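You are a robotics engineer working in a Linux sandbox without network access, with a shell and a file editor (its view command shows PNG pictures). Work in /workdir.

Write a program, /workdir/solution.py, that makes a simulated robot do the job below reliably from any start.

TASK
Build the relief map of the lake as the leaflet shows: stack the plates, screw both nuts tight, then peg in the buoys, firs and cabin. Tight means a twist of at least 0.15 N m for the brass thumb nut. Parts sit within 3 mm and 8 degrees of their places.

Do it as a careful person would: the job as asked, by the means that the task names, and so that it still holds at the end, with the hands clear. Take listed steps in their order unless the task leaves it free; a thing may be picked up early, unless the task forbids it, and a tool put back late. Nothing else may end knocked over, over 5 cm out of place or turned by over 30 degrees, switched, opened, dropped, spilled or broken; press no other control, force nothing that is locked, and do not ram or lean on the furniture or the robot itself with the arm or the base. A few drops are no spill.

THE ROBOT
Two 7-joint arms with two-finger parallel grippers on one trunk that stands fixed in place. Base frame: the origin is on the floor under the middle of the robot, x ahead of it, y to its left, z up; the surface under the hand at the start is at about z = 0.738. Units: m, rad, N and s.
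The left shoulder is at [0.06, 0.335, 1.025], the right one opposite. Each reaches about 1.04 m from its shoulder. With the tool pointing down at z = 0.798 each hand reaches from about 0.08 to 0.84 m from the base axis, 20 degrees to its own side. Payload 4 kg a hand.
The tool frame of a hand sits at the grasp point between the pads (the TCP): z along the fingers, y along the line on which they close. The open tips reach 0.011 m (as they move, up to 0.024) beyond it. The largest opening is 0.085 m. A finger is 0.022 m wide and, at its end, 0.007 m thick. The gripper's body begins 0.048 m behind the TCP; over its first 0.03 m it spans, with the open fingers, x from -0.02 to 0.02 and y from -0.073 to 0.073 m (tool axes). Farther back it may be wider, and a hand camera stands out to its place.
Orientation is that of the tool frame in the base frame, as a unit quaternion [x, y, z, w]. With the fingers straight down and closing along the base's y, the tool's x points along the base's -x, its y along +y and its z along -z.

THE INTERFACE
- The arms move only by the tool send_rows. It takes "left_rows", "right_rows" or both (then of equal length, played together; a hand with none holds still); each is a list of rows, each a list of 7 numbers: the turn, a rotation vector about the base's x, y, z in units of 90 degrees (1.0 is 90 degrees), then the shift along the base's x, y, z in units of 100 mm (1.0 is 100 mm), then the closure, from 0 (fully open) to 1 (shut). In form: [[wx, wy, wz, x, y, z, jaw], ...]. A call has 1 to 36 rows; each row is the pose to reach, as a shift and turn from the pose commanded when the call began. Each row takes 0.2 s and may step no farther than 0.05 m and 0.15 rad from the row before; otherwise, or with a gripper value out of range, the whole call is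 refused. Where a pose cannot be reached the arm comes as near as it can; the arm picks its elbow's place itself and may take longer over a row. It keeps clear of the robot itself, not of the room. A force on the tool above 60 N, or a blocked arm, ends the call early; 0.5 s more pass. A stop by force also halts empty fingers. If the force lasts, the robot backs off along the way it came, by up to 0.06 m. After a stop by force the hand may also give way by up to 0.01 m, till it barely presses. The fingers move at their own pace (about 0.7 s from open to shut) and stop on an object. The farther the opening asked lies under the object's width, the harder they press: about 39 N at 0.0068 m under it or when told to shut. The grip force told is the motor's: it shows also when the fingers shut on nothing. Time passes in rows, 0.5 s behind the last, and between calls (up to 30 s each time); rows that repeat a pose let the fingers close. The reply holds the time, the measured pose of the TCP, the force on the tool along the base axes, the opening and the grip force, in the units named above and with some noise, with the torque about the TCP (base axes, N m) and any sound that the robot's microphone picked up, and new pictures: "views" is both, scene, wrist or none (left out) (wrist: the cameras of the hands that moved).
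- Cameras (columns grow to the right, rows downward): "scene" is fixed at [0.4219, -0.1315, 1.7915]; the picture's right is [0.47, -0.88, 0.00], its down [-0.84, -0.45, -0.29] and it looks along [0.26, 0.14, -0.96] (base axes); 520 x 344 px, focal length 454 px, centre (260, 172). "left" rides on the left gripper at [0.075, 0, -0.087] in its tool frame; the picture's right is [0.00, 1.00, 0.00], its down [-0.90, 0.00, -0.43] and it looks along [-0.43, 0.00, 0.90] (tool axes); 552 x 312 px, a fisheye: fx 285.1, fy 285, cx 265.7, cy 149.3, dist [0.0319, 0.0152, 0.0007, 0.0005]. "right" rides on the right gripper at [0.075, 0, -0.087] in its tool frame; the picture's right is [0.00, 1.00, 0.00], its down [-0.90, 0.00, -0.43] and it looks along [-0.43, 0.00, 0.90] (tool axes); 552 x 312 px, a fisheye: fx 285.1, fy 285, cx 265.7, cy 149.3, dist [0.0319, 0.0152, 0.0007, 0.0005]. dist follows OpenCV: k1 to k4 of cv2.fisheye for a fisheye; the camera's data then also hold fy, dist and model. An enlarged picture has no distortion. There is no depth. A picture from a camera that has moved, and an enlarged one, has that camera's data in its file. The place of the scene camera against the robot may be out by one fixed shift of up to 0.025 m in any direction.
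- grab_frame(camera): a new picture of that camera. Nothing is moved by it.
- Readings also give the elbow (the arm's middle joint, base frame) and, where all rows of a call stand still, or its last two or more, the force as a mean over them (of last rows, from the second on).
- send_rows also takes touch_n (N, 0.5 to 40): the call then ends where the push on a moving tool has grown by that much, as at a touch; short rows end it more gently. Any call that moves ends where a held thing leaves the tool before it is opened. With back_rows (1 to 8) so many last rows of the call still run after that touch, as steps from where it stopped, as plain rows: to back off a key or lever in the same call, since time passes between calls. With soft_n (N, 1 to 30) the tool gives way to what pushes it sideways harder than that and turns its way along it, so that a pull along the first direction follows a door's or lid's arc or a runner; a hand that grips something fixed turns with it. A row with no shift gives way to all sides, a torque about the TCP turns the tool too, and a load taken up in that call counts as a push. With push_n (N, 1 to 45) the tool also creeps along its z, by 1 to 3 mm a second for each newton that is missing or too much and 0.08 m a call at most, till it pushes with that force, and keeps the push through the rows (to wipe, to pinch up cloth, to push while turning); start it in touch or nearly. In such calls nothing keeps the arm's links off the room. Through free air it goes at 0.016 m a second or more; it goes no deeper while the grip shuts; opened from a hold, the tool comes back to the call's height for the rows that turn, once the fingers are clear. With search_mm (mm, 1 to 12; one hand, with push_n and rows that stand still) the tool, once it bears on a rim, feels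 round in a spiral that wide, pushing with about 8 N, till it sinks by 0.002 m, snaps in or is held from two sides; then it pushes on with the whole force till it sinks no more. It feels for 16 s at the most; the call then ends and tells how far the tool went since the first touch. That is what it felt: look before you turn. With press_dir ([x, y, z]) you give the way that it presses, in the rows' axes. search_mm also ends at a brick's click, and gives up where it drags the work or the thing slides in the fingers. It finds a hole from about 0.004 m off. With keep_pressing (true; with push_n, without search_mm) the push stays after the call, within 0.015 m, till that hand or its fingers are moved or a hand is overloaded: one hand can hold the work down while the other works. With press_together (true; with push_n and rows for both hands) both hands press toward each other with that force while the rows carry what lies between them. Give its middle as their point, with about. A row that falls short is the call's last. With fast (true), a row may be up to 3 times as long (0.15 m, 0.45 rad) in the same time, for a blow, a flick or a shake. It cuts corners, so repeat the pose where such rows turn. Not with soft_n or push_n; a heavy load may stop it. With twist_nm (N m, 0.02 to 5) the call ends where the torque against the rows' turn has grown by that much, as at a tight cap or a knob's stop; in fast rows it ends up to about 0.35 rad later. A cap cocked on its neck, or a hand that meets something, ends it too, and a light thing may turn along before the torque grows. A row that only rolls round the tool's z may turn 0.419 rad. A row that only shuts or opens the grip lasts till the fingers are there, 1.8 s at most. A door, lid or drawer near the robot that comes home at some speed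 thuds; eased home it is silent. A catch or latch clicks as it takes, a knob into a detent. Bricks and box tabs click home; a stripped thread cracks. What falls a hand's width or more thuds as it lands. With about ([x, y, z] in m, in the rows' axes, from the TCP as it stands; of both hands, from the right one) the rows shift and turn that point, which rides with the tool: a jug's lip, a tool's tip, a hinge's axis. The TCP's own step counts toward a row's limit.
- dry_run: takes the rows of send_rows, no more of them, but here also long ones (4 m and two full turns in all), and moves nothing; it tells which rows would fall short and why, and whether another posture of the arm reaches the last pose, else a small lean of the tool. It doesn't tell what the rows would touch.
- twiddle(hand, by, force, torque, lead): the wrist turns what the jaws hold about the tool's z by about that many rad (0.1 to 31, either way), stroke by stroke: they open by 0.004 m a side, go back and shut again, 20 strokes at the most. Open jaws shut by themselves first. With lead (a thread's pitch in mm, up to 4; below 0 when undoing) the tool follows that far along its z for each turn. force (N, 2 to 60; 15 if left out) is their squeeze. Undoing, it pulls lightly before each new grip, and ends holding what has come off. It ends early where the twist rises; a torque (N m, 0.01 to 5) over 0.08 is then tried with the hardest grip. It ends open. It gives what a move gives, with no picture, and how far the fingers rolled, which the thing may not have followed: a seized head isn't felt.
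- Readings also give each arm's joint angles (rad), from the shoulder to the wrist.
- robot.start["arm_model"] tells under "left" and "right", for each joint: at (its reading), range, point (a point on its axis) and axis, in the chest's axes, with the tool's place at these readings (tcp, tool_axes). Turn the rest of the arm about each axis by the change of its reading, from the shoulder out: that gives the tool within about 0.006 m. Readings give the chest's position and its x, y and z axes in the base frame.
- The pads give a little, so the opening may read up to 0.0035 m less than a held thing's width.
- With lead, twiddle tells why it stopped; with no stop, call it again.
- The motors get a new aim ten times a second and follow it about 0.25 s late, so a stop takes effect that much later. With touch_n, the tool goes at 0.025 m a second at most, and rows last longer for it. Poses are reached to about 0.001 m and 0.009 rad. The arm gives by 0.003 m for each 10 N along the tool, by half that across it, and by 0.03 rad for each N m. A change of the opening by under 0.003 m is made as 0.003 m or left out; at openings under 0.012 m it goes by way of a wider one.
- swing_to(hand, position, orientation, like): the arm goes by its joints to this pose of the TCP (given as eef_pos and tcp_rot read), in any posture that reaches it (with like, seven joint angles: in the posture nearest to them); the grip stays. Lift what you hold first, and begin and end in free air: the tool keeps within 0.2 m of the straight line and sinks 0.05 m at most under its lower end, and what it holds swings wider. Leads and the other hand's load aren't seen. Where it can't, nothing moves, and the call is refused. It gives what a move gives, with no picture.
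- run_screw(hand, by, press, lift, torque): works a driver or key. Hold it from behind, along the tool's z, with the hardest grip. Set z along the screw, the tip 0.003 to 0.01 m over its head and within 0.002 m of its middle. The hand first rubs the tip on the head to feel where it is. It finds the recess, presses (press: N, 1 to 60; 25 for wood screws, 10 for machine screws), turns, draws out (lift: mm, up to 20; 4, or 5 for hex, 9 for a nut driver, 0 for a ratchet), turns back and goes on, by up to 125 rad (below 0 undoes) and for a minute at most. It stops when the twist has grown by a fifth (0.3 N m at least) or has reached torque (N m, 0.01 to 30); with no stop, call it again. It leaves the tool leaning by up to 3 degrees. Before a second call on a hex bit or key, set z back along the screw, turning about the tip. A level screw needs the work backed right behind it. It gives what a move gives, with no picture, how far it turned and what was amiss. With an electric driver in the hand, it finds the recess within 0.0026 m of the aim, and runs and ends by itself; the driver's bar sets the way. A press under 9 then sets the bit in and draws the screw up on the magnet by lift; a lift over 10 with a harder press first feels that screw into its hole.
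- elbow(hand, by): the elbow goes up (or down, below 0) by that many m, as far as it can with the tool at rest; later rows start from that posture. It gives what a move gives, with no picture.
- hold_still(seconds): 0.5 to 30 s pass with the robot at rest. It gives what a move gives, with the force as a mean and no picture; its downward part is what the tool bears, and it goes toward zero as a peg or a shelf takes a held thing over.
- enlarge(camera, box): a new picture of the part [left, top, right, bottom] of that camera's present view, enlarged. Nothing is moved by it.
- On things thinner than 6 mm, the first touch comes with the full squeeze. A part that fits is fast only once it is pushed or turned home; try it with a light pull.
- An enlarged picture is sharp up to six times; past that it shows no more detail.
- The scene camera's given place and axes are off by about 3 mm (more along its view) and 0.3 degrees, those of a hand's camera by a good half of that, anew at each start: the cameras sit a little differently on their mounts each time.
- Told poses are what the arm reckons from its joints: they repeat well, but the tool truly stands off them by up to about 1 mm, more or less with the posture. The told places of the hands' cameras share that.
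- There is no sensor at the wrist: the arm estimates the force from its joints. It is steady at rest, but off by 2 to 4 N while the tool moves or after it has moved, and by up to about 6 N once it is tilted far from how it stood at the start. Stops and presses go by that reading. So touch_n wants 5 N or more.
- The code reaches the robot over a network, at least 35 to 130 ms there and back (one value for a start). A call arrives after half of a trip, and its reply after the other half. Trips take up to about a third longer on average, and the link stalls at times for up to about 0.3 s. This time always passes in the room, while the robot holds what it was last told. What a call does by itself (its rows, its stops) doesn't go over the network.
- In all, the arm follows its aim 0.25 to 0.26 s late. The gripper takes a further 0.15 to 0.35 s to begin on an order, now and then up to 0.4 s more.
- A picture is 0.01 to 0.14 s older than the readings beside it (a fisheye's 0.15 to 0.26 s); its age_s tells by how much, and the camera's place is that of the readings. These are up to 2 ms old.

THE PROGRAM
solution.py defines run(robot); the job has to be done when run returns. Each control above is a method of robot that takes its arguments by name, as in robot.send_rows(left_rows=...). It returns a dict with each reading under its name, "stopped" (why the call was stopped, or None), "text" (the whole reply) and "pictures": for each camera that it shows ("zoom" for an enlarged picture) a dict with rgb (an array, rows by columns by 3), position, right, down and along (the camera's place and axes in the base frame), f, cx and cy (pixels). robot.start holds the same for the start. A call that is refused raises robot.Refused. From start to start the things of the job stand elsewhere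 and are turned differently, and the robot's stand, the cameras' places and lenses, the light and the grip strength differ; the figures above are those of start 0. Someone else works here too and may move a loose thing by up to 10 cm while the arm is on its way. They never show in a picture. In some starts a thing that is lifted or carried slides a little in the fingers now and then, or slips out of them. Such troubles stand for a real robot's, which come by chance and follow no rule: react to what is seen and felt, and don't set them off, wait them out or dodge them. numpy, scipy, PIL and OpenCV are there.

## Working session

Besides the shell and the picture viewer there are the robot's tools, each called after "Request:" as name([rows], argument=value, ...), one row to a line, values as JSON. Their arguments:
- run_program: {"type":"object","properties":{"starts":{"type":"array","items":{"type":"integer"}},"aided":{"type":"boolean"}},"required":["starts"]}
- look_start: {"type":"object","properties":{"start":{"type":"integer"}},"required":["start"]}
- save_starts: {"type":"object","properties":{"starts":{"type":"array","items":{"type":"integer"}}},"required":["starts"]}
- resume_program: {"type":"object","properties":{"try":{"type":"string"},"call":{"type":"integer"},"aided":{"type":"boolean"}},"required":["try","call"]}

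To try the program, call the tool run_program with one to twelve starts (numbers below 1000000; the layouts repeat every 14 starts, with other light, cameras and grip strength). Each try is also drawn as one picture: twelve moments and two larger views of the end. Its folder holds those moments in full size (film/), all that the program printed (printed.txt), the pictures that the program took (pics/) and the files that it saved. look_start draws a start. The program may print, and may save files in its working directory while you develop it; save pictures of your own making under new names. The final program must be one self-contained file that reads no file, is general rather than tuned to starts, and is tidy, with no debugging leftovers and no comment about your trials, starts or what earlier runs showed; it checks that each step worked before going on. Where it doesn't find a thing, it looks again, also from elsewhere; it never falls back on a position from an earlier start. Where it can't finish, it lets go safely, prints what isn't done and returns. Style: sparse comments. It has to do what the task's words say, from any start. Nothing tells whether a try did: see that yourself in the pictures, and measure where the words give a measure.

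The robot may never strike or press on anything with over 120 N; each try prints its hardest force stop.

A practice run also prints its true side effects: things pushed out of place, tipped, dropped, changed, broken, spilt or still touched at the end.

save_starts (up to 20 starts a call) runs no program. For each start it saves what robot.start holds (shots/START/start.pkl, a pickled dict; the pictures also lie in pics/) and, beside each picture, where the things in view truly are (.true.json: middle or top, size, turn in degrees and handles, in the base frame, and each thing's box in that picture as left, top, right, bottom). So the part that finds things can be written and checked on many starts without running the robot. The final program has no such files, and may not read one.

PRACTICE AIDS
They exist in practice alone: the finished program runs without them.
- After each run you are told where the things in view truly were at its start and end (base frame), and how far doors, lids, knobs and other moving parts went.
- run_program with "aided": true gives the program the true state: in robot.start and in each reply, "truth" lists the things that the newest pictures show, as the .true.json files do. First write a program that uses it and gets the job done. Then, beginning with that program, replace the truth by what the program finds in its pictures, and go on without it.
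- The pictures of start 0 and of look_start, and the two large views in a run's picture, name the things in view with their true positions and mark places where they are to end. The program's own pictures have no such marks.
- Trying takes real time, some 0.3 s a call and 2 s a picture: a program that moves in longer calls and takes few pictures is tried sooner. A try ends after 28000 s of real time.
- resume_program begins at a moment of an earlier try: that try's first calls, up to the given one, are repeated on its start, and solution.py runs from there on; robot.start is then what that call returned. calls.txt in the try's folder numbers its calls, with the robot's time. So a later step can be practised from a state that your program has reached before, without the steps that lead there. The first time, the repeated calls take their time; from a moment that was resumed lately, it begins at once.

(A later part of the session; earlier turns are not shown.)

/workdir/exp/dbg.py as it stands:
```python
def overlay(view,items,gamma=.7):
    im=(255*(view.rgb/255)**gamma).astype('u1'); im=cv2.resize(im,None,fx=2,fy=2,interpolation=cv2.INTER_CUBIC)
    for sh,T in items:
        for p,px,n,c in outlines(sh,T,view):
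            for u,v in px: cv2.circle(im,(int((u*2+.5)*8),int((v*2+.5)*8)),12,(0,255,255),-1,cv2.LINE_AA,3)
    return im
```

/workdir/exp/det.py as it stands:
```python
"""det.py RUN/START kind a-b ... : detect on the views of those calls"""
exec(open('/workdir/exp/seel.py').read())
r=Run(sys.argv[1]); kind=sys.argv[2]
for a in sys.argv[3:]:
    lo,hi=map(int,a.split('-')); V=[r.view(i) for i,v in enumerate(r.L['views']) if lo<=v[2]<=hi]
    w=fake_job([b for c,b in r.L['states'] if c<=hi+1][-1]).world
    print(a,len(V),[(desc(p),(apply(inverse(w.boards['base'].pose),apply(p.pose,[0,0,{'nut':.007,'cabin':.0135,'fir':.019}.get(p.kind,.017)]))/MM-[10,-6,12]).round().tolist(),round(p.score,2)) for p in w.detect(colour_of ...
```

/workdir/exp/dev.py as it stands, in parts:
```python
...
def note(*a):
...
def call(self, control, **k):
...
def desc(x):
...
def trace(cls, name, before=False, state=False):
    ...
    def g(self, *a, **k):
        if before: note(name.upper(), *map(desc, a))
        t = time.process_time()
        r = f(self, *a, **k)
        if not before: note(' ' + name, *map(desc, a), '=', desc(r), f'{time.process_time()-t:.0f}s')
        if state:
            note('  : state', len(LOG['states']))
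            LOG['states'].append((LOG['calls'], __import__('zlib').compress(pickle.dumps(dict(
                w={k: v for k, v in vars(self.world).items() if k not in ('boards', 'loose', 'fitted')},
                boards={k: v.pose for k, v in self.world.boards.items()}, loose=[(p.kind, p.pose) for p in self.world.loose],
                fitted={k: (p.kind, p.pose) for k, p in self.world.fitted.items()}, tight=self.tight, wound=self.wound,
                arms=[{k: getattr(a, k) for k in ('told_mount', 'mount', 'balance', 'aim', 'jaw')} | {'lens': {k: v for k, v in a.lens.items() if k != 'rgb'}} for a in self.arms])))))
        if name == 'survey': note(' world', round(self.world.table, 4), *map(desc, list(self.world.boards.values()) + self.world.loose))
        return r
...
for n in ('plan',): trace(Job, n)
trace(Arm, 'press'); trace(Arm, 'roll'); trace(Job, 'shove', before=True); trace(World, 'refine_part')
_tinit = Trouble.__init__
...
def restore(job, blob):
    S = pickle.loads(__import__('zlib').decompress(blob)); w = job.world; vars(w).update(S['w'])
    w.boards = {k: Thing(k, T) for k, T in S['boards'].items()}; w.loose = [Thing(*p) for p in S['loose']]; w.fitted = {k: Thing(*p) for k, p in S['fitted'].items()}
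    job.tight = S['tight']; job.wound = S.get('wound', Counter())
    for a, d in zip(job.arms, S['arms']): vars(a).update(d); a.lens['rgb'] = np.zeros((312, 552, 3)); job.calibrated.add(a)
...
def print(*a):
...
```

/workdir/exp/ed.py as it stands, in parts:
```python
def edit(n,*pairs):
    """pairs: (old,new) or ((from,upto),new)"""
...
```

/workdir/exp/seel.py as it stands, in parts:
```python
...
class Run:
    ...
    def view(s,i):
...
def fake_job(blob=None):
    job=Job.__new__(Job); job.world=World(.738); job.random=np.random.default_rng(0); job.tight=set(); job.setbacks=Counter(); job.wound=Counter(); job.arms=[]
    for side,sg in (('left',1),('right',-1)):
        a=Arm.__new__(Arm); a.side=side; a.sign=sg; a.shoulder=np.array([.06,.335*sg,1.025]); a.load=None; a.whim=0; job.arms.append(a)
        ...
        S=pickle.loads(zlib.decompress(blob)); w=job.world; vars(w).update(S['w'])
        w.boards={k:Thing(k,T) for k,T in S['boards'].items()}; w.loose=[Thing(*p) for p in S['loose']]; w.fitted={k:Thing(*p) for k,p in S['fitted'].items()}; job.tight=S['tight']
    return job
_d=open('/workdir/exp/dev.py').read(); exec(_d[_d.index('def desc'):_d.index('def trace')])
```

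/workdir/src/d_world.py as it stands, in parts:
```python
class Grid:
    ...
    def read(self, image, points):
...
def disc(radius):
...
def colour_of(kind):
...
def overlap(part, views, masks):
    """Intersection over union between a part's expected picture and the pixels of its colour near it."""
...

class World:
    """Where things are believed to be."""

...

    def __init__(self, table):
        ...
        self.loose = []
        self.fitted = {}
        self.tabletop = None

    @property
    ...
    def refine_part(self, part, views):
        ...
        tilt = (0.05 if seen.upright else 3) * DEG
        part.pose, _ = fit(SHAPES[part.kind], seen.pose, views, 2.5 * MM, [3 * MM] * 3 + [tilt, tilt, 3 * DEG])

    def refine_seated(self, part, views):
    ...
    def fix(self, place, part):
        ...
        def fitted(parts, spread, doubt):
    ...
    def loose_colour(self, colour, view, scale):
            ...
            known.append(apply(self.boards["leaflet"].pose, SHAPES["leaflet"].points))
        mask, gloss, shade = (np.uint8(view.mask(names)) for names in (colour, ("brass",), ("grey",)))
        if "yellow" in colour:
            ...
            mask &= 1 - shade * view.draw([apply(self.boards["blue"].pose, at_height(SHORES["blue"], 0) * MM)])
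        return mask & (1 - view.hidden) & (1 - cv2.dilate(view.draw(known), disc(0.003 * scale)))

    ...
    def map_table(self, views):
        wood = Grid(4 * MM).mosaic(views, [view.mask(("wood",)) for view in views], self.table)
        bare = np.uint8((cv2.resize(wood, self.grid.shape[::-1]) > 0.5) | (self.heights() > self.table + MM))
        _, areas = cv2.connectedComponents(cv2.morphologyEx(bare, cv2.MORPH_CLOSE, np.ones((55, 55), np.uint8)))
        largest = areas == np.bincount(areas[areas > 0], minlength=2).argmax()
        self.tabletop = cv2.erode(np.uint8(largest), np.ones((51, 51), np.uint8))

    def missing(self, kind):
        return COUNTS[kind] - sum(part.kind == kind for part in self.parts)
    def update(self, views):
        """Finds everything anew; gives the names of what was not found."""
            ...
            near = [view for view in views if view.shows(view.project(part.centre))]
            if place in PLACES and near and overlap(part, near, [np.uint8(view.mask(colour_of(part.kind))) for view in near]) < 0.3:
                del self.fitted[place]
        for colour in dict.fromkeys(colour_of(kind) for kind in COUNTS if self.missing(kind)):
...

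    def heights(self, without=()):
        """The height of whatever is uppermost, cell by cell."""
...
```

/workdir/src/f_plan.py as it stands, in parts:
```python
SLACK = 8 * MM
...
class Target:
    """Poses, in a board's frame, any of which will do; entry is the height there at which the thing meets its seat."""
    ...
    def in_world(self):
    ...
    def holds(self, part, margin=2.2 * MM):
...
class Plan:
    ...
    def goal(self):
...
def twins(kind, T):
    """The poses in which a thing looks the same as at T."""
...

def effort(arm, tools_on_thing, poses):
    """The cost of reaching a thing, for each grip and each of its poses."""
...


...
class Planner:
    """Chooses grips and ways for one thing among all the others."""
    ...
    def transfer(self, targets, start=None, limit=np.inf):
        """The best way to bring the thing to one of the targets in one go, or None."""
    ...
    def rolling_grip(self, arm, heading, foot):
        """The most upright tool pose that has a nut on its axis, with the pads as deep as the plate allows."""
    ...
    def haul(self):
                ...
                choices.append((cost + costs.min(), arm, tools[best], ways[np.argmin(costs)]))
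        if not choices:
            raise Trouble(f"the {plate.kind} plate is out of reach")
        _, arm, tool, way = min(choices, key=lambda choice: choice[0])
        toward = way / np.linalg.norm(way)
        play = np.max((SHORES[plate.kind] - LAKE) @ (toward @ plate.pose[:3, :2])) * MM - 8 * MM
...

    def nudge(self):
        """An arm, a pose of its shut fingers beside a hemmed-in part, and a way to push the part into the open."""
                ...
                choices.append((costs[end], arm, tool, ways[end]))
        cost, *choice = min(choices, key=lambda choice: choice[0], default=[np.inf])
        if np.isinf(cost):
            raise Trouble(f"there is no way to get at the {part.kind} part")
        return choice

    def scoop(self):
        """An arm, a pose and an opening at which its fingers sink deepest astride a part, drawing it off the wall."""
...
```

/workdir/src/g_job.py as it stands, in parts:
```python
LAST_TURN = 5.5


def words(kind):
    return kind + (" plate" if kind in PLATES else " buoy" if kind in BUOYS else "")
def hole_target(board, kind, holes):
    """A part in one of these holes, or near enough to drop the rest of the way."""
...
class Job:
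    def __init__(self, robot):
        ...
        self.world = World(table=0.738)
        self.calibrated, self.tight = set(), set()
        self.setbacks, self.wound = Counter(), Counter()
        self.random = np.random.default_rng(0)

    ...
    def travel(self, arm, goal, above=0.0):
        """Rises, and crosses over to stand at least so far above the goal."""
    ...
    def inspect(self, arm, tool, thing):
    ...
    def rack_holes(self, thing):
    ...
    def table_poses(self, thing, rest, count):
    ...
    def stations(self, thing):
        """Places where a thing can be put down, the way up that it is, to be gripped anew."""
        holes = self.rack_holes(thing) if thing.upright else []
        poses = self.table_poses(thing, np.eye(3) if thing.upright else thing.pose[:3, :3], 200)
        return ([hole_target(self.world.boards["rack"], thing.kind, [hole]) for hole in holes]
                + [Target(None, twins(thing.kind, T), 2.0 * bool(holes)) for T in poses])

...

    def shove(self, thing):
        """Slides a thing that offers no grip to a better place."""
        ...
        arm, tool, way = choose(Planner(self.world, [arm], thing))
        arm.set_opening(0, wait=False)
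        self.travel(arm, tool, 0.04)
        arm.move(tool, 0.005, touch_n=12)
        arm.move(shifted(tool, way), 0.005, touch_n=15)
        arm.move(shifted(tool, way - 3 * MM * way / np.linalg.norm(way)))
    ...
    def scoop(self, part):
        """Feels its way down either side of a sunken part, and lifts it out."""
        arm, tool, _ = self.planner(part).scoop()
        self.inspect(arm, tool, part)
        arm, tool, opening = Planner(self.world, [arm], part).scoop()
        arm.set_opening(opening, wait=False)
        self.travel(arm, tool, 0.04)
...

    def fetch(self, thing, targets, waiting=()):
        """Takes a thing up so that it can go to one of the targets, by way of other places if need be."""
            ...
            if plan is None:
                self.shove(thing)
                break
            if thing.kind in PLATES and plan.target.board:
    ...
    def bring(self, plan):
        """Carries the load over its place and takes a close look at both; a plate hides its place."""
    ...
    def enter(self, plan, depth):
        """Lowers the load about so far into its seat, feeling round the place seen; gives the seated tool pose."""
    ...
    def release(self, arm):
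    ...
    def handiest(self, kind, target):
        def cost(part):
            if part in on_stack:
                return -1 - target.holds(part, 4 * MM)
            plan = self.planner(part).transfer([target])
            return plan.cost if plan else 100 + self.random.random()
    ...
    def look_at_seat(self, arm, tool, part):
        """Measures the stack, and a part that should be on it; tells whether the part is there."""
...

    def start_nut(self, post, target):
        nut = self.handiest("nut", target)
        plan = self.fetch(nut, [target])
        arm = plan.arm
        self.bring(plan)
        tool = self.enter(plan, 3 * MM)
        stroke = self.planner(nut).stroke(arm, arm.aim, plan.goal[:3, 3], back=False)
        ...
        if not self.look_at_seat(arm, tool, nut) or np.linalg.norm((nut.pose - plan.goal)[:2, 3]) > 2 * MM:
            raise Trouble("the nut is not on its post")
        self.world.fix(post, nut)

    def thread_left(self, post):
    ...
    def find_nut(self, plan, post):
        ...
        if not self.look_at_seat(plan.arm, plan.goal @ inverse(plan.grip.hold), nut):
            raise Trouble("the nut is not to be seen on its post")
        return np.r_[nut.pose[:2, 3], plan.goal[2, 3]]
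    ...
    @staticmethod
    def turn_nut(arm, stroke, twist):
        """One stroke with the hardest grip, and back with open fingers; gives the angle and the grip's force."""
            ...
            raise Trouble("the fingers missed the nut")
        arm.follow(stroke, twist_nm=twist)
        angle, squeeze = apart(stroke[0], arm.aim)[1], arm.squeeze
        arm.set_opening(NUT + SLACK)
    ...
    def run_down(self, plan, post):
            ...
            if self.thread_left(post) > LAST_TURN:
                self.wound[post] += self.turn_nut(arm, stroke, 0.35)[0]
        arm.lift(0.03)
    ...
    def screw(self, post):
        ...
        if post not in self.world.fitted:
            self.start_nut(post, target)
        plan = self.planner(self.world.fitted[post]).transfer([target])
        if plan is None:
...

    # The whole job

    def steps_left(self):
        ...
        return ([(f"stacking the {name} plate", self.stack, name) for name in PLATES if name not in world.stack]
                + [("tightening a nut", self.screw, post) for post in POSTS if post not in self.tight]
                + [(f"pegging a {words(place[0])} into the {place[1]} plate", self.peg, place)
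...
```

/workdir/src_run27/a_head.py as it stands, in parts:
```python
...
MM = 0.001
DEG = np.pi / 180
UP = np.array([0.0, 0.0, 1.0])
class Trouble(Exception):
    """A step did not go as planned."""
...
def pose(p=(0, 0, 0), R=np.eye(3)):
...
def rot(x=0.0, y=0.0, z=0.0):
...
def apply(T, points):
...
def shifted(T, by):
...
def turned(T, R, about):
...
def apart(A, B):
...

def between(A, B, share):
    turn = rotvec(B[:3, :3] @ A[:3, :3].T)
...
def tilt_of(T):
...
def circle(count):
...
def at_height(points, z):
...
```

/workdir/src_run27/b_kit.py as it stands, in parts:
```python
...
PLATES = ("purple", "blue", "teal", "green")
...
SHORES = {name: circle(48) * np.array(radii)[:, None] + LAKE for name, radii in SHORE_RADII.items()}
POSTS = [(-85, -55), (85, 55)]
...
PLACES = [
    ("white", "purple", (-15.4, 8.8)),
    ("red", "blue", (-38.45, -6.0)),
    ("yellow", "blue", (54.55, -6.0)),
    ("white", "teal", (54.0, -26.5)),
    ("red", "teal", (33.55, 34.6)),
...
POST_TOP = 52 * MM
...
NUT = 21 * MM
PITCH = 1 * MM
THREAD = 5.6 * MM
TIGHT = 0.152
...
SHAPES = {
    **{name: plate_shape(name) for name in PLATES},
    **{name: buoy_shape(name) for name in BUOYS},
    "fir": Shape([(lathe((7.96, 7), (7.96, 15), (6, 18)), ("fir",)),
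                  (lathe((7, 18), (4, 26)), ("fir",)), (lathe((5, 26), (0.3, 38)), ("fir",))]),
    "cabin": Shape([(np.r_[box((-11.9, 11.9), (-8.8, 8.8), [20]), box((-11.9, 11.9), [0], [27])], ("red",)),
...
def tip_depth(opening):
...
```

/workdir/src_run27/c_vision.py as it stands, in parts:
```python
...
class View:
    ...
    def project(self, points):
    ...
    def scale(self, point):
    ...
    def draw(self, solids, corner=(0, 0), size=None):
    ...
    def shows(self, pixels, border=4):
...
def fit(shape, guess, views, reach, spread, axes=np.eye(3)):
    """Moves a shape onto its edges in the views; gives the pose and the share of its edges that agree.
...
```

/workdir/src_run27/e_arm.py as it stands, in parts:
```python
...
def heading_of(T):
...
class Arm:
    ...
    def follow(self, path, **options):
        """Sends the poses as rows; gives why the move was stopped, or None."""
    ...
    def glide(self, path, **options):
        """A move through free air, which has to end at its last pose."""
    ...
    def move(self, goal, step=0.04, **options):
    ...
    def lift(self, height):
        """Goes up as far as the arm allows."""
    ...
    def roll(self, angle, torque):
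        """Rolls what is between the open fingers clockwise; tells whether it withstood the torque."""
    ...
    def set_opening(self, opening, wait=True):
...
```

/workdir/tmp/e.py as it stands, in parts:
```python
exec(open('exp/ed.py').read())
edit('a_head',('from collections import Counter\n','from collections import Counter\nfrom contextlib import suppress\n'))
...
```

View /workdir/tmp/m.png

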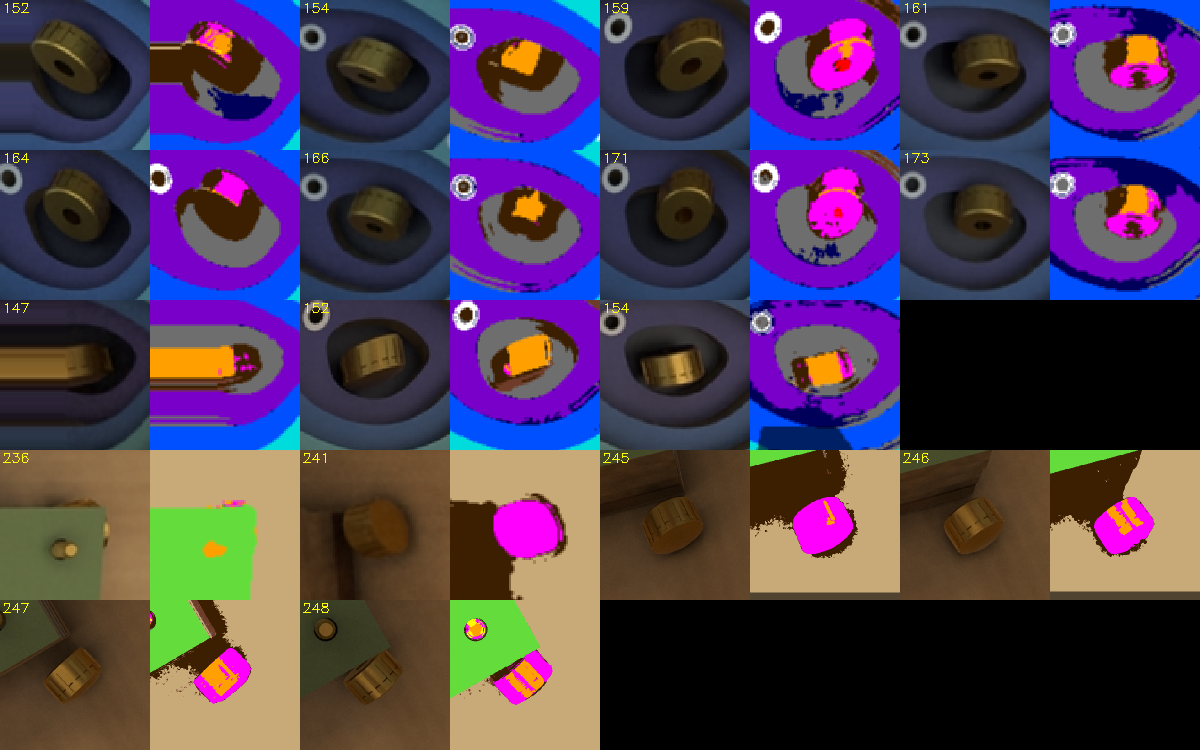

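```bash
cd /workdir && cat > tmp/hole.py <<'EOF'
exec(open('/workdir/exp/seel.py').read())
FLIP=pose(14*MM*UP,rot(x=np.pi))
def dark(T,view):
    facing=T[:3,2]@(T[:3,3]-view.eye)/np.linalg.norm(T[:3,3]-view.eye)
    pixels=view.project(apply(T,at_height(np.vstack([circle(16)*r for r in (1,2.5,4,6,7.5)]),0)*MM))
    if facing<.3 or not view.shows(pixels).all(): return None
    light=cv2.remap(cv2.blur(view.rgb[...,1],(3,3)),np.float32(pixels)[None],None,cv2.INTER_LINEAR)[0]+6
    return round(float(np.percentile(light[:48],12)/np.percentile(light[48:],25)),2)
for d in sorted(glob.glob('runs/02[1-7]_start*')):
    try: r=Run(d)
    except Exception: continue
    o=[]
    for t in r.L['txt']:
        if ': fit' in t and ' refine_part nut' in t:
            name,g,T,vs,a,k=r.L['fits'][int(t.split()[3])]; V=[r.view(v) for v in vs]
            o.append(f"{t.split()[0] if tilt_of(T)>.2 else ''}{[dark(T@FLIP,v) for v in V]}"+(f'tilt{tilt_of(T)/DEG:.0f}{[dark(T,v) for v in V]}' if tilt_of(T)>.2 else ''))
    if o: print(d[6:],*o)
EOF
python3 tmp/hole.py | sed 's/None/-/g; s/, /,/g; s/0\././g; s/_start/\//'
```

```text
21/42 [.98,1.31]
21/44 [1.06,1.17] [.98,1.03]
21/45 [1.26,1.42]
21/46 [1.05,1.32]
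21/47 [.87,.83]
21/49 [.95,1.05] [1.11,1.15]
21/50 [1.09,1.05]
21/52 [1.32,1.35]
26/51 [1.31,1.18] [1.15,1.06]
26/54 [1.04,1.16] [.93,1.02]
26/55 [.86,.94] [.96,1.04]
26/56 [.89,1.1] [1.03,1.19]
26/57 [1.29,1.08] [.84,1.18] [1.12,1.04]
26/59 [.89,.87] [.93,.94]
26/60 [.99,1.35] [1.02,1.35]
26/61 [1.34,1.45] [1.33,1.29]
26/62 [1.13,1.14] [1.43,1.33]
26/63 [.91,.97] [.97,.93]
27/64 [.98,.97] [.8,.86] [.88,1.08] [.83,1.32] [.86,1.09] #469[-,2.16]tilt90[-,-] [.75,1.17] #479[-,-]tilt90[.94,1.2] [.84,1.21] #554[1.91,1.73]tilt89[-,-]
27/65 [1.25,1.12] [.85,1.08] #551[-,-]tilt115[-,-] #568[.2,.25]tilt92[-,-] [.73,.57] [.86,.44] #685[1.01,-]tilt88[-,-] #689[-,-]tilt92[-,-] #715[-,-]tilt92[.97,-] #741[-,-]tilt91[.97,-] #789[-,-]tilt91[.97,-]
27/66 [1.01,.93] [.96,1.05] #559[.96,.94]tilt90[-,-] [.94,.89]
27/67 [.87,.85] [1.02,1.05]
27/68 [1.13,1.51] [1.02,1.13] [.64,.27]
27/69 [.87,.85] [.97,1.04] #474[-,-]tilt91[-,-] #506[-,-]tilt90[-,-] #538[-,-]tilt89[-,-] [1.11,1.13] #577[-,-]tilt92[-,-] #581[-,-]tilt92[.99,1.0] #600[.22,.29]tilt91[-,-]
27/70 [.91,1.1] [.91,1.25] [.92,1.07] #469[.3,.23]tilt91[-,-] #506[.23,.19]tilt92[-,-] #523[.22,.22]tilt91[-,-] [.56,.68]
27/71 [1.47,1.66] [1.53,1.71] [.89,1.41] [1.28,1.41] #459[-,-]tilt108[-,-] [.99,.95] [.92,1.19]
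27/72 [.97,1.0] [.94,1.03] [.73,1.02] [.7,1.02] [.73,1.02] [.77,.99]
27/73 [.82,.95] [.88,1.01]
```

```bash
cd /workdir && cat > tmp/hole2.py <<'EOF'
s=open('tmp/hole.py').read(); exec(s[:s.index('for d in')])
ims=[]
for d,idx in (('27/65',[4,5]),('27/68',[2]),('27/70',[6]),('27/72',[2,3]),('27/64',[6]),('21/47',[0])):
    r=Run(d); F=[r.L['fits'][int(t.split()[3])] for t in r.L['txt'] if ': fit' in t and ' refine_part nut' in t]
    for i in idx:
        name,g,T,vs,a,k=F[i]
        for v in vs:
            v=r.view(v); P=apply(T,[0,0,.014]); p=v.project(P); h=int(v.scale(P)*.016); I=v.rgb.astype('u1').copy()
            for q in v.project(apply(T,at_height(circle(8)*6,14)*MM)): cv2.circle(I,tuple(np.int32(q)),1,(255,0,0),-1)
            ims.append(cv2.resize(cv2.getRectSubPix(I,(2*h,2*h),tuple(np.round(p).astype(float))),(140,140)))
cv2.imwrite('tmp/m.png',np.vstack([np.hstack(ims[i:i+8]) for i in (0,8)])[...,::-1])
EOF
python3 tmp/hole2.py
```

```text
(no output)
```

View /workdir/tmp/m.png

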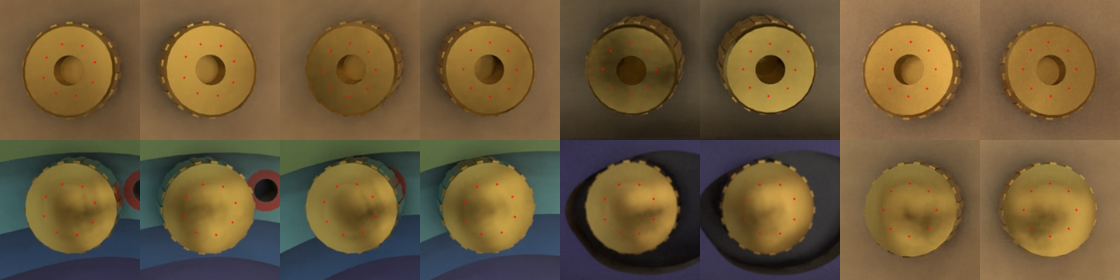

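```bash
cd /workdir && python3 - <<'EOF'
s=open('tmp/hole.py').read()
a=s.index('    pixels=');b=s.index('for d in')
s=s[:a]+'''    pixels=view.project(apply(T,[at_height(circle(16)*r,0)*MM for r in np.arange(1,5.6,.5)]))
    if facing<.3 or not view.shows(pixels).all(): return None
    light=np.log(cv2.remap(cv2.blur(view.rgb[...,1],(3,3)),np.float32(pixels),None,cv2.INTER_LINEAR)+6)
    return round(100*float((light[2:]-light[:-2]).max(0).mean()))
'''+s[b:]
open('tmp/hole.py','w').write(s)
EOF
python3 tmp/hole.py | sed 's/None/-/g; s/, /,/g; s/_start/\//; s/#[0-9]*\[-,-\]tilt[0-9]*\[-,-\]/E/g'
```

```text
21/42 [9,11]
21/44 [2,-1] [6,2]
21/45 [1,-1]
21/46 [2,-2]
21/47 [11,8]
21/49 [6,3] [-1,-1]
21/50 [6,8]
21/52 [1,0]
26/51 [1,0] [8,4]
26/54 [3,-1] [9,3]
26/55 [19,7] [11,4]
26/56 [23,13] [6,4]
26/57 [0,2] [10,0] [6,3]
26/59 [7,6] [7,8]
26/60 [5,2] [4,-2]
26/61 [2,0] [5,3]
26/62 [3,1] [-1,-1]
26/63 [11,6] [9,6]
27/64 [7,8] [15,11] [10,4] [9,-2] [10,4] #469[-,4]tilt90[-,-] [11,6] #479[-,-]tilt90[4,1] [8,1] #554[2,2]tilt89[-,-]
27/65 [3,1] [8,3] E #568[167,153]tilt92[-,-] [42,57] [30,66] #685[4,-]tilt88[-,-] E #715[-,-]tilt92[4,-] #741[-,-]tilt91[4,-] #789[-,-]tilt91[4,-]
27/66 [7,5] [10,4] #559[4,3]tilt90[-,-] [7,7]
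27/67 [11,12] [7,1]
27/68 [1,-4] [7,1] [51,121]
27/69 [10,10] [6,4] E E E [9,8] E #581[-,-]tilt92[4,3] #600[149,125]tilt91[-,-]
27/70 [14,6] [11,6] [9,3] #469[59,96]tilt91[-,-] #506[96,121]tilt92[-,-] #523[151,156]tilt91[-,-] [54,46]
27/71 [0,-2] [-2,-5] [11,-5] [1,0] E [5,8] [7,6]
27/72 [7,3] [9,4] [13,9] [12,10] [13,10] [9,6]
27/73 [11,5] [7,4]
```

```bash
cd /workdir && cat exp/ed.py && python3 - <<'EOF'
exec(open('exp/ed.py').read())
edit('d_world',(('''        mask, gloss, shade =''','''        return mask & (1 - view.hidden)'''),'''        mask, gloss, shade, murk = (np.uint8(view.mask(names)) for names in (colour, ("brass",), ("grey",), ("brown",)))
        if "yellow" in colour:
            mask |= gloss & cv2.morphologyEx(mask, cv2.MORPH_CLOSE, disc(0.003 * scale))
        if "blue" in self.stack:
            # The lake's floor is as grey as a shaded white buoy, and brass looks brown down there.
            lake = view.draw([apply(self.boards["blue"].pose, at_height(SHORES["blue"], 0) * MM)])
            mask = mask | (lake & murk) if "brass" in colour else mask & (1 - (lake & shade))
'''),
('''class World:
''','''def shows_hole(face, views):
    """Above zero if the views see a nut's hole in the face that looks along -z of this pose, below if they see none."""
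    rings = apply(face, [at_height(circle(16) * radius, 0) * MM for radius in np.arange(1, 5.6, 0.5)])
    evidence = 0.0
    for view in views:
        sight, pixels = face[:3, 3] - view.eye, np.float32(view.project(rings))
        if face[:3, 2] @ sight > 0.3 * np.linalg.norm(sight) and view.shows(pixels).all():
            light = np.log(cv2.remap(cv2.blur(view.rgb[..., 1], (3, 3)), pixels, None, cv2.INTER_LINEAR) + 6)
            evidence += (light[2:] - light[:-2]).max(0).mean() - 0.33
    return evidence


def right_way_up(seen, believed, views):
    """A nut's outline is the same either way up; its hole tells which."""
    return max(seen, seen @ pose(14 * MM * UP, rot(x=np.pi)),
               key=lambda T: shows_hole(T, views) + 0.02 * T[:3, 2] @ believed[:3, 2])


class World:
'''),
('''        part.pose, _ = fit(SHAPES[part.kind], seen.pose, views, 2.5 * MM, [3 * MM] * 3 + [tilt, tilt, 3 * DEG])
''','''        T, _ = fit(SHAPES[part.kind], seen.pose, views, 2.5 * MM, [3 * MM] * 3 + [tilt, tilt, 3 * DEG])
        part.pose = right_way_up(T, part.pose, views) if part.kind == "nut" else T
'''),
('''        self.tabletop = cv2.erode(np.uint8(largest), np.ones((51, 51), np.uint8))
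''','''        self.tabletop = cv2.erode(np.uint8(largest), np.ones((51, 51), np.uint8))
        self.tabletop &= cv2.erode(np.uint8(heights < self.table + 0.12), np.ones((101, 101), np.uint8))
'''),
('''        bare = np.uint8((cv2.resize(wood, self.grid.shape[::-1]) > 0.5) | (self.heights() > self.table + MM))
''','''        heights = self.heights()
        bare = np.uint8((cv2.resize(wood, self.grid.shape[::-1]) > 0.5) | (heights > self.table + MM))
'''))
edit('f_plan',
('''def effort(arm''','''def best_of(choices):
    """The cheapest choice without its leading cost, or None if there is none to be had."""
    cost, *choice = min(choices, key=lambda choice: choice[0], default=[np.inf])
    return choice if np.isfinite(cost) else None


def effort(arm'''),
('''        if not choices:
            raise Trouble(f"the {plate.kind} plate is out of reach")
        _, arm, tool, way = min(choices, key=lambda choice: choice[0])
''','''        if not choices:
            return None
        arm, tool, way = best_of(choices)
'''),
('''        cost, *choice = min(choices, key=lambda choice: choice[0], default=[np.inf])
        if np.isinf(cost):
            raise Trouble(f"there is no way to get at the {part.kind} part")
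        return choice

    def scoop''','''        return best_of(choices)

    def scoop'''),
('''        cost, *choice = min(choices, key=lambda choice: choice[0], default=[np.inf])
        if np.isinf(cost):
            raise Trouble(f"there is no way to get at the {part.kind} part")
        return choice

    def detour''','''        return best_of(choices)

    def detour'''))
edit('g_job',
(('''    def shove(self''','''        arm.set_opening(0, wait=False)
        self.travel(arm, tool, 0.04)
        arm.move(tool, 0.005, touch_n=12)
        arm.move(shifted(tool, way)'''),'''    def size_up(self, thing, choose):
        """Chooses a way to get at a thing, takes a close look, and chooses again."""
        choice = choose(self.planner(thing))
        if choice:
            arm, tool, _ = choice
            self.inspect(arm, shifted(tool, (thing.centre - apply(tool, tip_depth(0) * UP)) * [1, 1, 0]), thing)
            choice = choose(Planner(self.world, [arm], thing))
        if not choice:
            raise Trouble(f"there is no way to get at the {words(thing.kind)}")
        return choice

    def shove(self, thing):
        arm, tool, way = self.size_up(thing, Planner.haul if thing.kind in PLATES else Planner.nudge)
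'''),
(('''        arm, tool, _ = self.planner(part).scoop()''','''        arm.set_opening(opening, wait=False)'''),'''        arm, tool, opening = self.size_up(part, Planner.scoop)
'''),
('''    def fetch(self''','''    def dislodge(self, thing):
        """Gets a thing that offers no good grip to a better place."""
        planner = self.planner(thing)
        if thing.kind not in PLATES and planner.scoop() and (self.failures % 3 < 2 or not planner.nudge()):
            self.scoop(thing)
        else:
            self.shove(thing)

    def fetch(self'''),
('''                self.shove(thing)
                break''','''                self.dislodge(thing)
                break'''),
(('''        """Places where a thing can be put down, the way''','''        return ([hole_target(self.world.boards["rack"], thing.kind, [hole])'''),
'''        """Places where a thing can be put down to be gripped anew; what stands on its head goes on its side."""
        holes = self.rack_holes(thing) if thing.upright else []
        rest = np.eye(3) if thing.upright else rot(y=90 * DEG) if tilt_of(thing.pose) > 165 * DEG else thing.pose[:3, :3]
        poses = self.table_poses(thing, rest, 200)
'''),
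('''                return -1 - target.holds(part, 4 * MM)
''','''                return apart(part.pose, target.in_world()[0])[0] - 1
'''),
('''        nut = self.handiest("nut", target)
        plan = self.fetch(nut, [target])
        arm = plan.arm
''','''        plan = self.fetch(nut, [target])
        arm = plan.arm
'''),
('''    def start_nut(self, post, target):''','''    def start_nut(self, nut, post, target):'''),
('''            raise Trouble("the nut is not on its post")
        self.world.fix(post, nut)
''','''            raise Trouble("the nut is not on its post")
'''),
('''            self.start_nut(post, target)
''','''            nut = self.handiest("nut", target)
            if not target.holds(nut, 10 * MM):
                self.start_nut(nut, post, target)
            self.world.fix(post, nut)
'''),
('''            raise Trouble("the nut is not to be seen on its post")''','''            del self.world.fitted[post]
            raise Trouble("the nut is not to be seen on its post")'''),
('''    def turn_nut(arm, stroke, twist):''','''    def turn_nut(arm, stroke, **options):'''),
('''        arm.follow(stroke, twist_nm=twist)
        angle''','''        arm.follow(stroke, **options)
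        angle'''),
('''self.turn_nut(arm, stroke, 0.35)[0]''','''self.turn_nut(arm, stroke, twist_nm=0.35)[0]'''),
)
EOF
python3 - <<'EOF'
exec(open('/workdir/exp/seel.py').read())
r=Run('27/66'); V=[r.view(i) for i,v in enumerate(r.L['views']) if 1190<=v[2]<=1211]
w=fake_job([b for c,b in r.L['states'] if c<=1190][-1]).world; print(w.update(V),desc(w.loose),desc(w.boards['leaflet']))
for s,a,b in (('73',482,503),('65',464,485),('64',407,428),('71',434,455),('72',805,827)):
    r=Run('27/'+s); V=[r.view(i) for i,v in enumerate(r.L['views']) if a<=v[2]<=b]
    w=fake_job([x for c,x in r.L['states'] if c<=a][-1]).world; print(w.update(V),[(desc(p),round(p.score,2)) for p in w.loose if p.kind=='nut'])
# nuts on posts, forgotten
for s,a,b in (('26/56',494,516),('26/59',494,516),('26/63',496,518),('26/55',572,594)):
    r=Run(s); V=[r.view(i) for i,v in enumerate(r.L['views']) if a<=v[2]<=b]
    w=fake_job([x for c,x in r.L['states'] if c<=b][-1]).world; n=w.fitted.pop(POSTS[0]); print(desc(n),w.update(V),[(desc(p),round(p.score,2)) for p in w.loose if p.kind=='nut'])
EOF
grep -h -A1 "TAKE nut" runs/026_*/notes.txt | grep TAKE | sed 's/.*->//' | tr '\n' ' '
```

```text
def edit(n,*pairs):
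    """pairs: (old,new) or ((from,upto),new)"""
    p=f'/workdir/src/{n}.py'; s=open(p).read()
    for a,b in pairs:
        if isinstance(a,tuple): i=s.index(a[0]); j=s.index(a[1],i); s=s[:i]+b+s[j:]
        else:
            assert s.count(a)==1,(n,a,s.count(a)); s=s.replace(a,b)
    open(p,'w').write(s)
[] (white@[745, 22, 747],red@[850, 48, 733],cabin@[648, -189, 743]tilt86,yellow@[685, 256, 733],yellow@[738, 7, 755]tilt69,fir@[560, -3, 741],fir@[600, -480, 733],fir@[464, 101, 733]) leaflet@[892, 35, 738]
[] [('nut@[741, 28, 775]tilt128', np.float64(0.71))]
[] [('nut@[722, 93, 769]tilt90', np.float64(0.62))]
[] [('nut@[718, 30, 751]', np.float64(0.72))]
[] [('nut@[712, 117, 761]tilt90', np.float64(0.77))]
[] [('nut@[762, 96, 786]tilt90', np.float64(0.73))]
nut@[683, 103, 787] [] [('nut@[641, -389, 742]', np.float64(0.85)), ('nut@[683, 102, 787]', np.float64(0.7))]
nut@[697, 129, 794] [] [('nut@[689, -384, 747]', np.float64(0.86)), ('nut@[703, 123, 805]tilt90', np.float64(0.72))]
nut@[699, 159, 785] [] [('nut@[884, -227, 738]', np.float64(0.83)), ('nut@[693, 163, 796]tilt90', np.float64(0.76))]
nut@[669, 120, 784] [] [('nut@[664, -327, 737]', np.float64(0.85)), ('nut@[663, 123, 795]tilt90', np.float64(0.69))]
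 base [673, 183] h45 l40]  base [782, 16] h30 l30]  base [664, 252] h-14 l0]  base [771, 80] h31 l40]  base [666, 119] h31 l20]  base [776, -49] h16 l35]  base [681, 101] h31 l20]  base [789, -68] h16 l35]  table [390, 0] h45 l0]  base [671, 203] h-17 l0]  base [770, 27] h27 l35]  base [695, 124] h42 l35]  base [788, -53] h26 l30]  base [657, 294] h20 l40]  base [775, 141] h-10 l50]  base [650, 171] h47 l35]  base [760, 2] h32 l30]  base [641, 214] h-13 l55]  base [762, 41] h33 l40]  base [694, 156] h32 l35]  base [804, -9] h16 l40] 
```

```bash
cd /workdir && python3 - <<'EOF'
exec(open('exp/ed.py').read())
edit('d_world',('''        self.fitted = {}
''','''        self.fitted = {}
        self.tight = set()
'''),
('''            if place in PLACES and near and overlap(part, near, [np.uint8(view.mask(colour_of(part.kind))) for view in near]) < 0.3:
''','''            masks = [np.uint8(view.mask(colour_of(part.kind))) for view in near]
            if near and place not in self.tight and overlap(part, near, masks) < 0.3:
'''))
edit('g_job',
('''        self.calibrated, self.tight = set(), set()
''','''        self.calibrated = set()
'''),
('if post not in self.tight]','if post not in world.tight]'),
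(('''    def start_nut(self''','''    # The whole job'''),'''    def start_nut(self, post, target):
        nut = self.handiest("nut", target)
        plan = self.fetch(nut, [target])
        arm = plan.arm
        self.bring(plan)
        self.enter(plan, 3 * MM)
        stroke = self.planner(nut).stroke(arm, arm.aim, plan.goal[:3, 3], back=False)
        arm.follow(stroke, twist_nm=0.35)
        self.wound[post] = apart(stroke[0], arm.aim)[1]
        self.release(arm)
        self.world.fix(post, nut)

    def thread_left(self, post):
        """About how far the nut has yet to be turned."""
        return max(2 * np.pi * THREAD / PITCH - self.wound[post], 0)

    def find_nut(self, plan, post):
        """Looks at a nut on its post; gives the point on the plate under it."""
        nut = self.world.fitted[post]
        nut.pose = expected = shifted(plan.goal, self.thread_left(post) * PITCH / (2 * np.pi) * UP)
        seen = self.look_at_seat(plan.arm, plan.goal @ inverse(plan.grip.hold), nut)
        if not seen or np.linalg.norm((nut.pose - plan.goal)[:2, 3]) > 3 * MM:
            nut.pose = expected
            raise Trouble("the nut is not to be seen on its post")
        return np.r_[nut.pose[:2, 3], plan.goal[2, 3]]

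    def reach_nut(self, arm, tool):
        arm.set_opening(NUT + SLACK, wait=False)
        self.travel(arm, tool, 0.04)
        arm.move(tool, 0.005, touch_n=12)

    @staticmethod
    def turn_nut(arm, stroke, pace=1, **options):
        """One stroke with the hardest grip, and back with open fingers; gives the angle and the grip's force."""
        arm.set_opening(0)
        if abs(arm.opening - NUT) > 3 * MM:
            raise Trouble("the fingers missed the nut")
        arm.follow(stroke[::pace], **options)
        angle, squeeze = apart(stroke[0], arm.aim)[1], arm.squeeze
        arm.set_opening(NUT + SLACK)
        arm.glide(stroke[nearest(stroke, arm.aim)::-1])
        return angle, squeeze

    def run_down(self, plan, post):
        """Winds the nut down in long strokes, up to its last turn."""
        arm, foot = plan.arm, self.find_nut(plan, post)
        tool = pose(foot, plan.goal[:3, :3]) @ inverse(plan.grip.hold)
        stroke = self.planner(self.world.fitted[post]).stroke(arm, tool, foot)
        self.reach_nut(arm, stroke[0])
        for _ in range(50):
            if self.thread_left(post) > LAST_TURN:
                self.wound[post] += self.turn_nut(arm, stroke, twist_nm=0.35)[0]
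        arm.lift(0.03)

    def flick(self, arm, nut, tool, foot):
        """Fingers that slip early pass on more twist in a quick stroke than in a slow one."""
        stroke = self.planner(nut).stroke(arm, tool, foot)
        stroke = stroke[max(nearest(stroke, tool) - 3, 0):][:7]
        arm.move(stroke[0])
        for _ in range(5):
            self.turn_nut(arm, stroke, pace=3, fast=True)

    def tighten(self, plan, post):
        """Short rolls, lest the stack turn along, until the nut withstands the twist; tells whether it does."""
        arm, nut, foot = plan.arm, self.world.fitted[post], self.find_nut(plan, post)
        tool = self.planner(nut).rolling_grip(arm, heading_of(plan.goal @ inverse(plan.grip.hold)), foot)
        self.reach_nut(arm, tool)
        proofs = 0
        for _ in range(25):
            _, squeeze = self.turn_nut(arm, [turned(tool, rot(z=-0.04 * step), foot) for step in range(6)], twist_nm=0.25)
            arm.move(tool @ pose(R=rot(z=-0.25)))
            proofs += arm.roll(0.5, max(TIGHT, 0.005 * squeeze))
            arm.move(tool)
            if proofs == PROOFS:
                break
        if squeeze < FIRM_GRIP:
            self.flick(arm, nut, tool, foot)
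        arm.lift(0.03)
        self.wound[post] += LAST_TURN
        return proofs == PROOFS

    def screw(self, post):
        target = Target(self.world.boards["base"], twins("nut", pose(np.r_[post, 44] * MM)), entry=POST_TOP, turning=True)
        if post not in self.world.fitted:
            self.start_nut(post, target)
        plan = self.planner(self.world.fitted[post]).transfer([target])
        if plan is None:
            raise Trouble("there is no way to turn the nut")
        if self.thread_left(post) > LAST_TURN:
            self.run_down(plan, post)
        tight = self.tighten(plan, post)
        self.find_nut(plan, post)
        if not (tight and target.holds(self.world.fitted[post])):
            raise Trouble("the nut is not tight")
        self.world.tight.add(post)

'''),
('''LAST_TURN = 5.5
''','''LAST_TURN = 5.5
PROOFS = 4
FIRM_GRIP = 30
'''))
edit('a_head',('''def between(A''','''def nearest(poses, T):
    return np.argmin([apart(other, T)[1] for other in poses])


def between(A'''))
s=open('exp/dev.py').read()
s=s.replace("tight=self.tight,","tight=self.world.tight,").replace("job.tight = S['tight']","w.tight = S['tight']").replace("trace(Job, 'shove', before=True)","trace(Job, 'shove', before=True); trace(Job, 'scoop', before=True)")
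open('exp/dev.py','w').write(s)
s=open('exp/seel.py').read().replace("job.tight=S['tight']","w.tight=S['tight']"); open('exp/seel.py','w').write(s)
EOF
python3 - <<'EOF'
exec(open('/workdir/exp/seel.py').read())
for d in sorted(glob.glob('runs/02[67]_start*')):
    r=Run(d); o=[]
    ends=[int(t.split()[0][1:]) for t in r.L['txt'] if ' survey ' in t]
    for b in ends:
        w=fake_job([x for c,x in r.L['states'] if c<=b][-1]).world
        if POSTS[0] not in w.fitted or len(o)>1 and b!=ends[-1]: continue
        V=[r.view(i) for i,v in enumerate(r.L['views']) if b-21<=v[2]<=b]; e=[]
        for p in POSTS:
            if p in w.fitted:
                n=w.fitted[p]; near=[v for v in V if v.shows(v.project(n.centre))]
                e.append('%.2f'%overlap(n,near,[np.uint8(v.mask(colour_of('nut'))) for v in near]))
        o.append('/'.join(e))
    if o: print(d[6:],*o)
EOF
cat > exp/r12.py <<'EOF'
def go(job):
    w=job.world; post=POSTS[1]
    def truth(a):
        t=a.call('grab_frame',camera=a.side)['truth']; t=t if isinstance(t,list) else sum(t.values(),[])
        n=[x for x in t if 'nut' in x['name']]; n.sort(key=lambda x:np.linalg.norm(np.array(x['centre'])-a.pose[:3,3]))
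        return [(int(x['yaw']),x['centre'][:2]) for x in n[:1]]+[int(x['yaw']) for x in t if 'green' in x['name']]
    turn=Job.turn_nut
    def turn_nut(arm,stroke,**k):
        r=turn(arm,stroke,**k)
        if k.get('twist_nm')!=.35: note('X',k,'lean',round(np.arccos(-stroke[0][2,2])/DEG),round(r[0],2),truth(arm))
        return r
    Job.turn_nut=staticmethod(turn_nut)
    job.screw(post); note('X done')
EOF
grep -B1 "SCREW (85" runs/026_start51/notes.txt | head -2; python3 build.py resume 26/51 $(grep -B1 "SCREW (85" runs/026_start51/notes.txt | head -1 | awk '{print $NF}') exp/r12.py
```

```text
26_start51 0.85/0.57
26_start54 0.92/0.64
26_start55 0.68 0.70/0.57
26_start56 0.62 0.66/0.63 0.64/0.63
26_start57 0.86/0.59
26_start59 0.65 0.64 0.68/0.57
26_start60 0.92/0.75
26_start61 0.85/0.51 0.85/0.50 0.85/0.52
26_start62 0.89/0.61 0.89/0.59
26_start63 0.76 0.73 0.75/0.58
27_start64 0.68 0.69 0.71
27_start65 0.85 0.82 0.86
27_start66 0.71 0.69/0.58 0.57/0.87
27_start67 0.70/0.64 0.70/0.62 0.72/0.63
27_start68 0.92 0.92/0.18 0.92/0.16
27_start69 0.71 0.72 0.70/0.30
27_start70 0.67 0.67 0.67/0.08
27_start71 0.85 0.87/0.53 0.87/0.54
27_start72 0.86 0.85 0.86/0.56
27_start73 0.82 0.57 0.57
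#488   : state 11
#488 SCREW (85,55)
try 026_start51 call 488
```

Request:
resume_program(try="026_start51", call=488, aided=true)

```text
start 51: the program ran to its end; ended at 1754 s after 217 calls; force stops 0; side effects: none; picture: runs/032_start51/film.png
truly, at the start (base frame, m): purple contour plate middle [0.75, 0.392, 0.742], turned -88.0 degrees; blue contour plate middle [0.568, -0.187, 0.742], turned -103.0 degrees; teal contour plate middle [0.479, 0.311, 0.742], turned -169.0 degrees; green contour plate middle [0.76, -0.122, 0.742], turned -88.0 degrees; red buoy peg middle [0.577, -0.138, 0.764], turned -105.0 degrees; red buoy peg middle [0.634, 0.049, 0.756], turned 172.0 degrees; yellow buoy peg middle [0.445, 0.149, 0.756], turned -25.0 degrees; yellow buoy peg middle [0.695, 0.297, 0.764], turned 14.0 degrees; white buoy peg middle [0.609, -0.187, 0.764], turned -79.0 degrees; white buoy peg middle [0.519, 0.378, 0.764], turned 157.0 degrees; little fir middle [0.538, 0.307, 0.766], turned 120.0 degrees; little fir middle [0.498, 0.175, 0.758], turned 20.0 degrees; little fir middle [0.753, -0.086, 0.758], turned 46.0 degrees; little cabin middle [0.56, -0.038, 0.752], turned 174.0 degrees; brass thumb nut middle [0.814, -0.258, 0.745], turned 122.0 degrees; brass thumb nut middle [0.506, -0.348, 0.745], turned -33.0 degrees
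truly, at the end (base frame, m): purple contour plate middle [0.734, 0.104, 0.756], turned -90.0 degrees; blue contour plate middle [0.733, 0.103, 0.764], turned -90.0 degrees; teal contour plate middle [0.733, 0.103, 0.772], turned -90.0 degrees; green contour plate middle [0.734, 0.103, 0.78], turned -90.0 degrees; red buoy peg middle [0.548, 0.103, 0.762], turned -74.0 degrees; red buoy peg middle [0.634, 0.049, 0.756], turned 172.0 degrees; yellow buoy peg middle [0.445, 0.149, 0.756], turned -25.0 degrees; yellow buoy peg middle [0.548, 0.061, 0.762], turned -16.0 degrees; white buoy peg middle [0.591, 0.019, 0.762], turned -64.0 degrees; white buoy peg middle [0.59, 0.187, 0.762], turned 142.0 degrees; little fir middle [0.59, 0.061, 0.764], turned 90.0 degrees; little fir middle [0.498, 0.175, 0.758], turned 20.0 degrees; little fir middle [0.753, -0.086, 0.758], turned 46.0 degrees; little cabin middle [0.56, -0.038, 0.752], turned 174.0 degrees; brass thumb nut middle [0.789, 0.018, 0.791], turned -59.0 degrees; brass thumb nut middle [0.679, 0.189, 0.791], turned 110.0 degrees
```

```bash
cd /workdir && grep -E " X |TROUBLE|CRASH" runs/032_start51/notes.txt | cut -c1-200; tail -1 runs/032_start51/notes.txt | cut -c1-300; python3 - <<'EOF'
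exec(open('exp/ed.py').read())
edit('d_world',('overlap(part, near, masks) < 0.3:','overlap(part, near, masks) < (0.38 if place in POSTS else 0.3):'))
EOF
python3 build.py resume 26/56 $(grep -B1 "SCREW (85" runs/026_start56/notes.txt | head -1 | awk '{print $NF}') exp/r12.py
```

```text
#599 X {'twist_nm': 0.25} lean 14 0.2 [(-175, [0.789, 0.018]), -90]
#607 X {'twist_nm': 0.25} lean 14 0.2 [(148, [0.789, 0.019]), -90]
#615 X {'twist_nm': 0.25} lean 14 0.2 [(108, [0.788, 0.018]), -90]
#623 X {'twist_nm': 0.25} lean 14 0.2 [(66, [0.788, 0.018]), -90]
#631 X {'twist_nm': 0.25} lean 14 0.2 [(26, [0.789, 0.018]), -90]
#639 X {'twist_nm': 0.25} lean 14 0.2 [(-13, [0.789, 0.018]), -90]
#647 X {'twist_nm': 0.25} lean 14 0.2 [(-44, [0.789, 0.018]), -90]
#655 X {'twist_nm': 0.25} lean 14 0.2 [(-51, [0.788, 0.018]), -90]
#663 X {'twist_nm': 0.25} lean 14 0.06 [(-56, [0.789, 0.018]), -90]
#671 X {'twist_nm': 0.25} lean 14 0.2 [(-57, [0.789, 0.018]), -90]
#680 X {'pace': 3, 'fast': True} lean 14 0.45 [(-59, [0.789, 0.018]), -90]
#685 X {'pace': 3, 'fast': True} lean 14 0.45 [(-59, [0.789, 0.018]), -90]
#690 X {'pace': 3, 'fast': True} lean 14 0.45 [(-59, [0.789, 0.018]), -90]
#695 X {'pace': 3, 'fast': True} lean 14 0.45 [(-59, [0.789, 0.018]), -90]
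#700 X {'pace': 3, 'fast': True} lean 14 0.45 [(-59, [0.789, 0.018]), -90]
#705 X done
#705 X done
try 026_start56 call 583
```

Request:
resume_program(try="026_start56", call=583, aided=true)

```text
start 56: the program ran to its end; ended at 2023 s after 239 calls; force stops 0; side effects: none; picture: runs/033_start56/film.png
truly, at the start (base frame, m): purple contour plate middle [0.766, 0.263, 0.746], turned -93.0 degrees; blue contour plate middle [0.593, -0.233, 0.746], turned -89.0 degrees; teal contour plate middle [0.529, 0.28, 0.746], turned -78.0 degrees; green contour plate middle [0.766, -0.238, 0.746], turned -91.0 degrees; red buoy peg middle [0.827, 0.2, 0.767], turned 18.0 degrees; red buoy peg middle [0.534, -0.228, 0.767], turned 159.0 degrees; yellow buoy peg middle [0.741, -0.25, 0.759], turned -12.0 degrees; yellow buoy peg middle [0.587, -0.306, 0.767], turned 55.0 degrees; white buoy peg middle [0.646, 0.104, 0.759], turned 138.0 degrees; white buoy peg middle [0.608, 0.026, 0.748], turned -106.0 degrees; little fir middle [0.57, 0.324, 0.769], turned -88.0 degrees; little fir middle [0.499, -0.107, 0.761], turned -160.0 degrees; little fir middle [0.674, -0.106, 0.761], turned -1.0 degrees; little cabin middle [0.459, -0.152, 0.755], turned 30.0 degrees; brass thumb nut middle [0.712, -0.397, 0.749], turned -166.0 degrees; brass thumb nut middle [0.642, -0.39, 0.749], turned 160.0 degrees
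truly, at the end (base frame, m): purple contour plate middle [0.737, 0.017, 0.76], turned -90.0 degrees; blue contour plate middle [0.737, 0.017, 0.768], turned -91.0 degrees; teal contour plate middle [0.737, 0.017, 0.776], turned -90.0 degrees; green contour plate middle [0.737, 0.017, 0.784], turned -91.0 degrees; red buoy peg middle [0.546, -0.057, 0.766], turned -12.0 degrees; red buoy peg middle [0.549, 0.116, 0.766], turned -171.0 degrees; yellow buoy peg middle [0.556, -0.016, 0.766], turned 85.0 degrees; white buoy peg middle [0.646, 0.104, 0.759], turned 138.0 degrees; white buoy peg middle [0.608, 0.026, 0.748], turned -106.0 degrees; little fir middle [0.567, 0.025, 0.768], turned -117.0 degrees; little fir middle [0.499, -0.107, 0.761], turned -160.0 degrees; little fir middle [0.674, -0.106, 0.761], turned -1.0 degrees; little cabin middle [0.459, -0.152, 0.755], turned 30.0 degrees; brass thumb nut middle [0.683, 0.103, 0.795], turned -52.0 degrees; brass thumb nut middle [0.791, -0.068, 0.795], turned -14.0 degrees; walnut base board middle [0.737, 0.017, 0.768], turned -91.0 degrees
```

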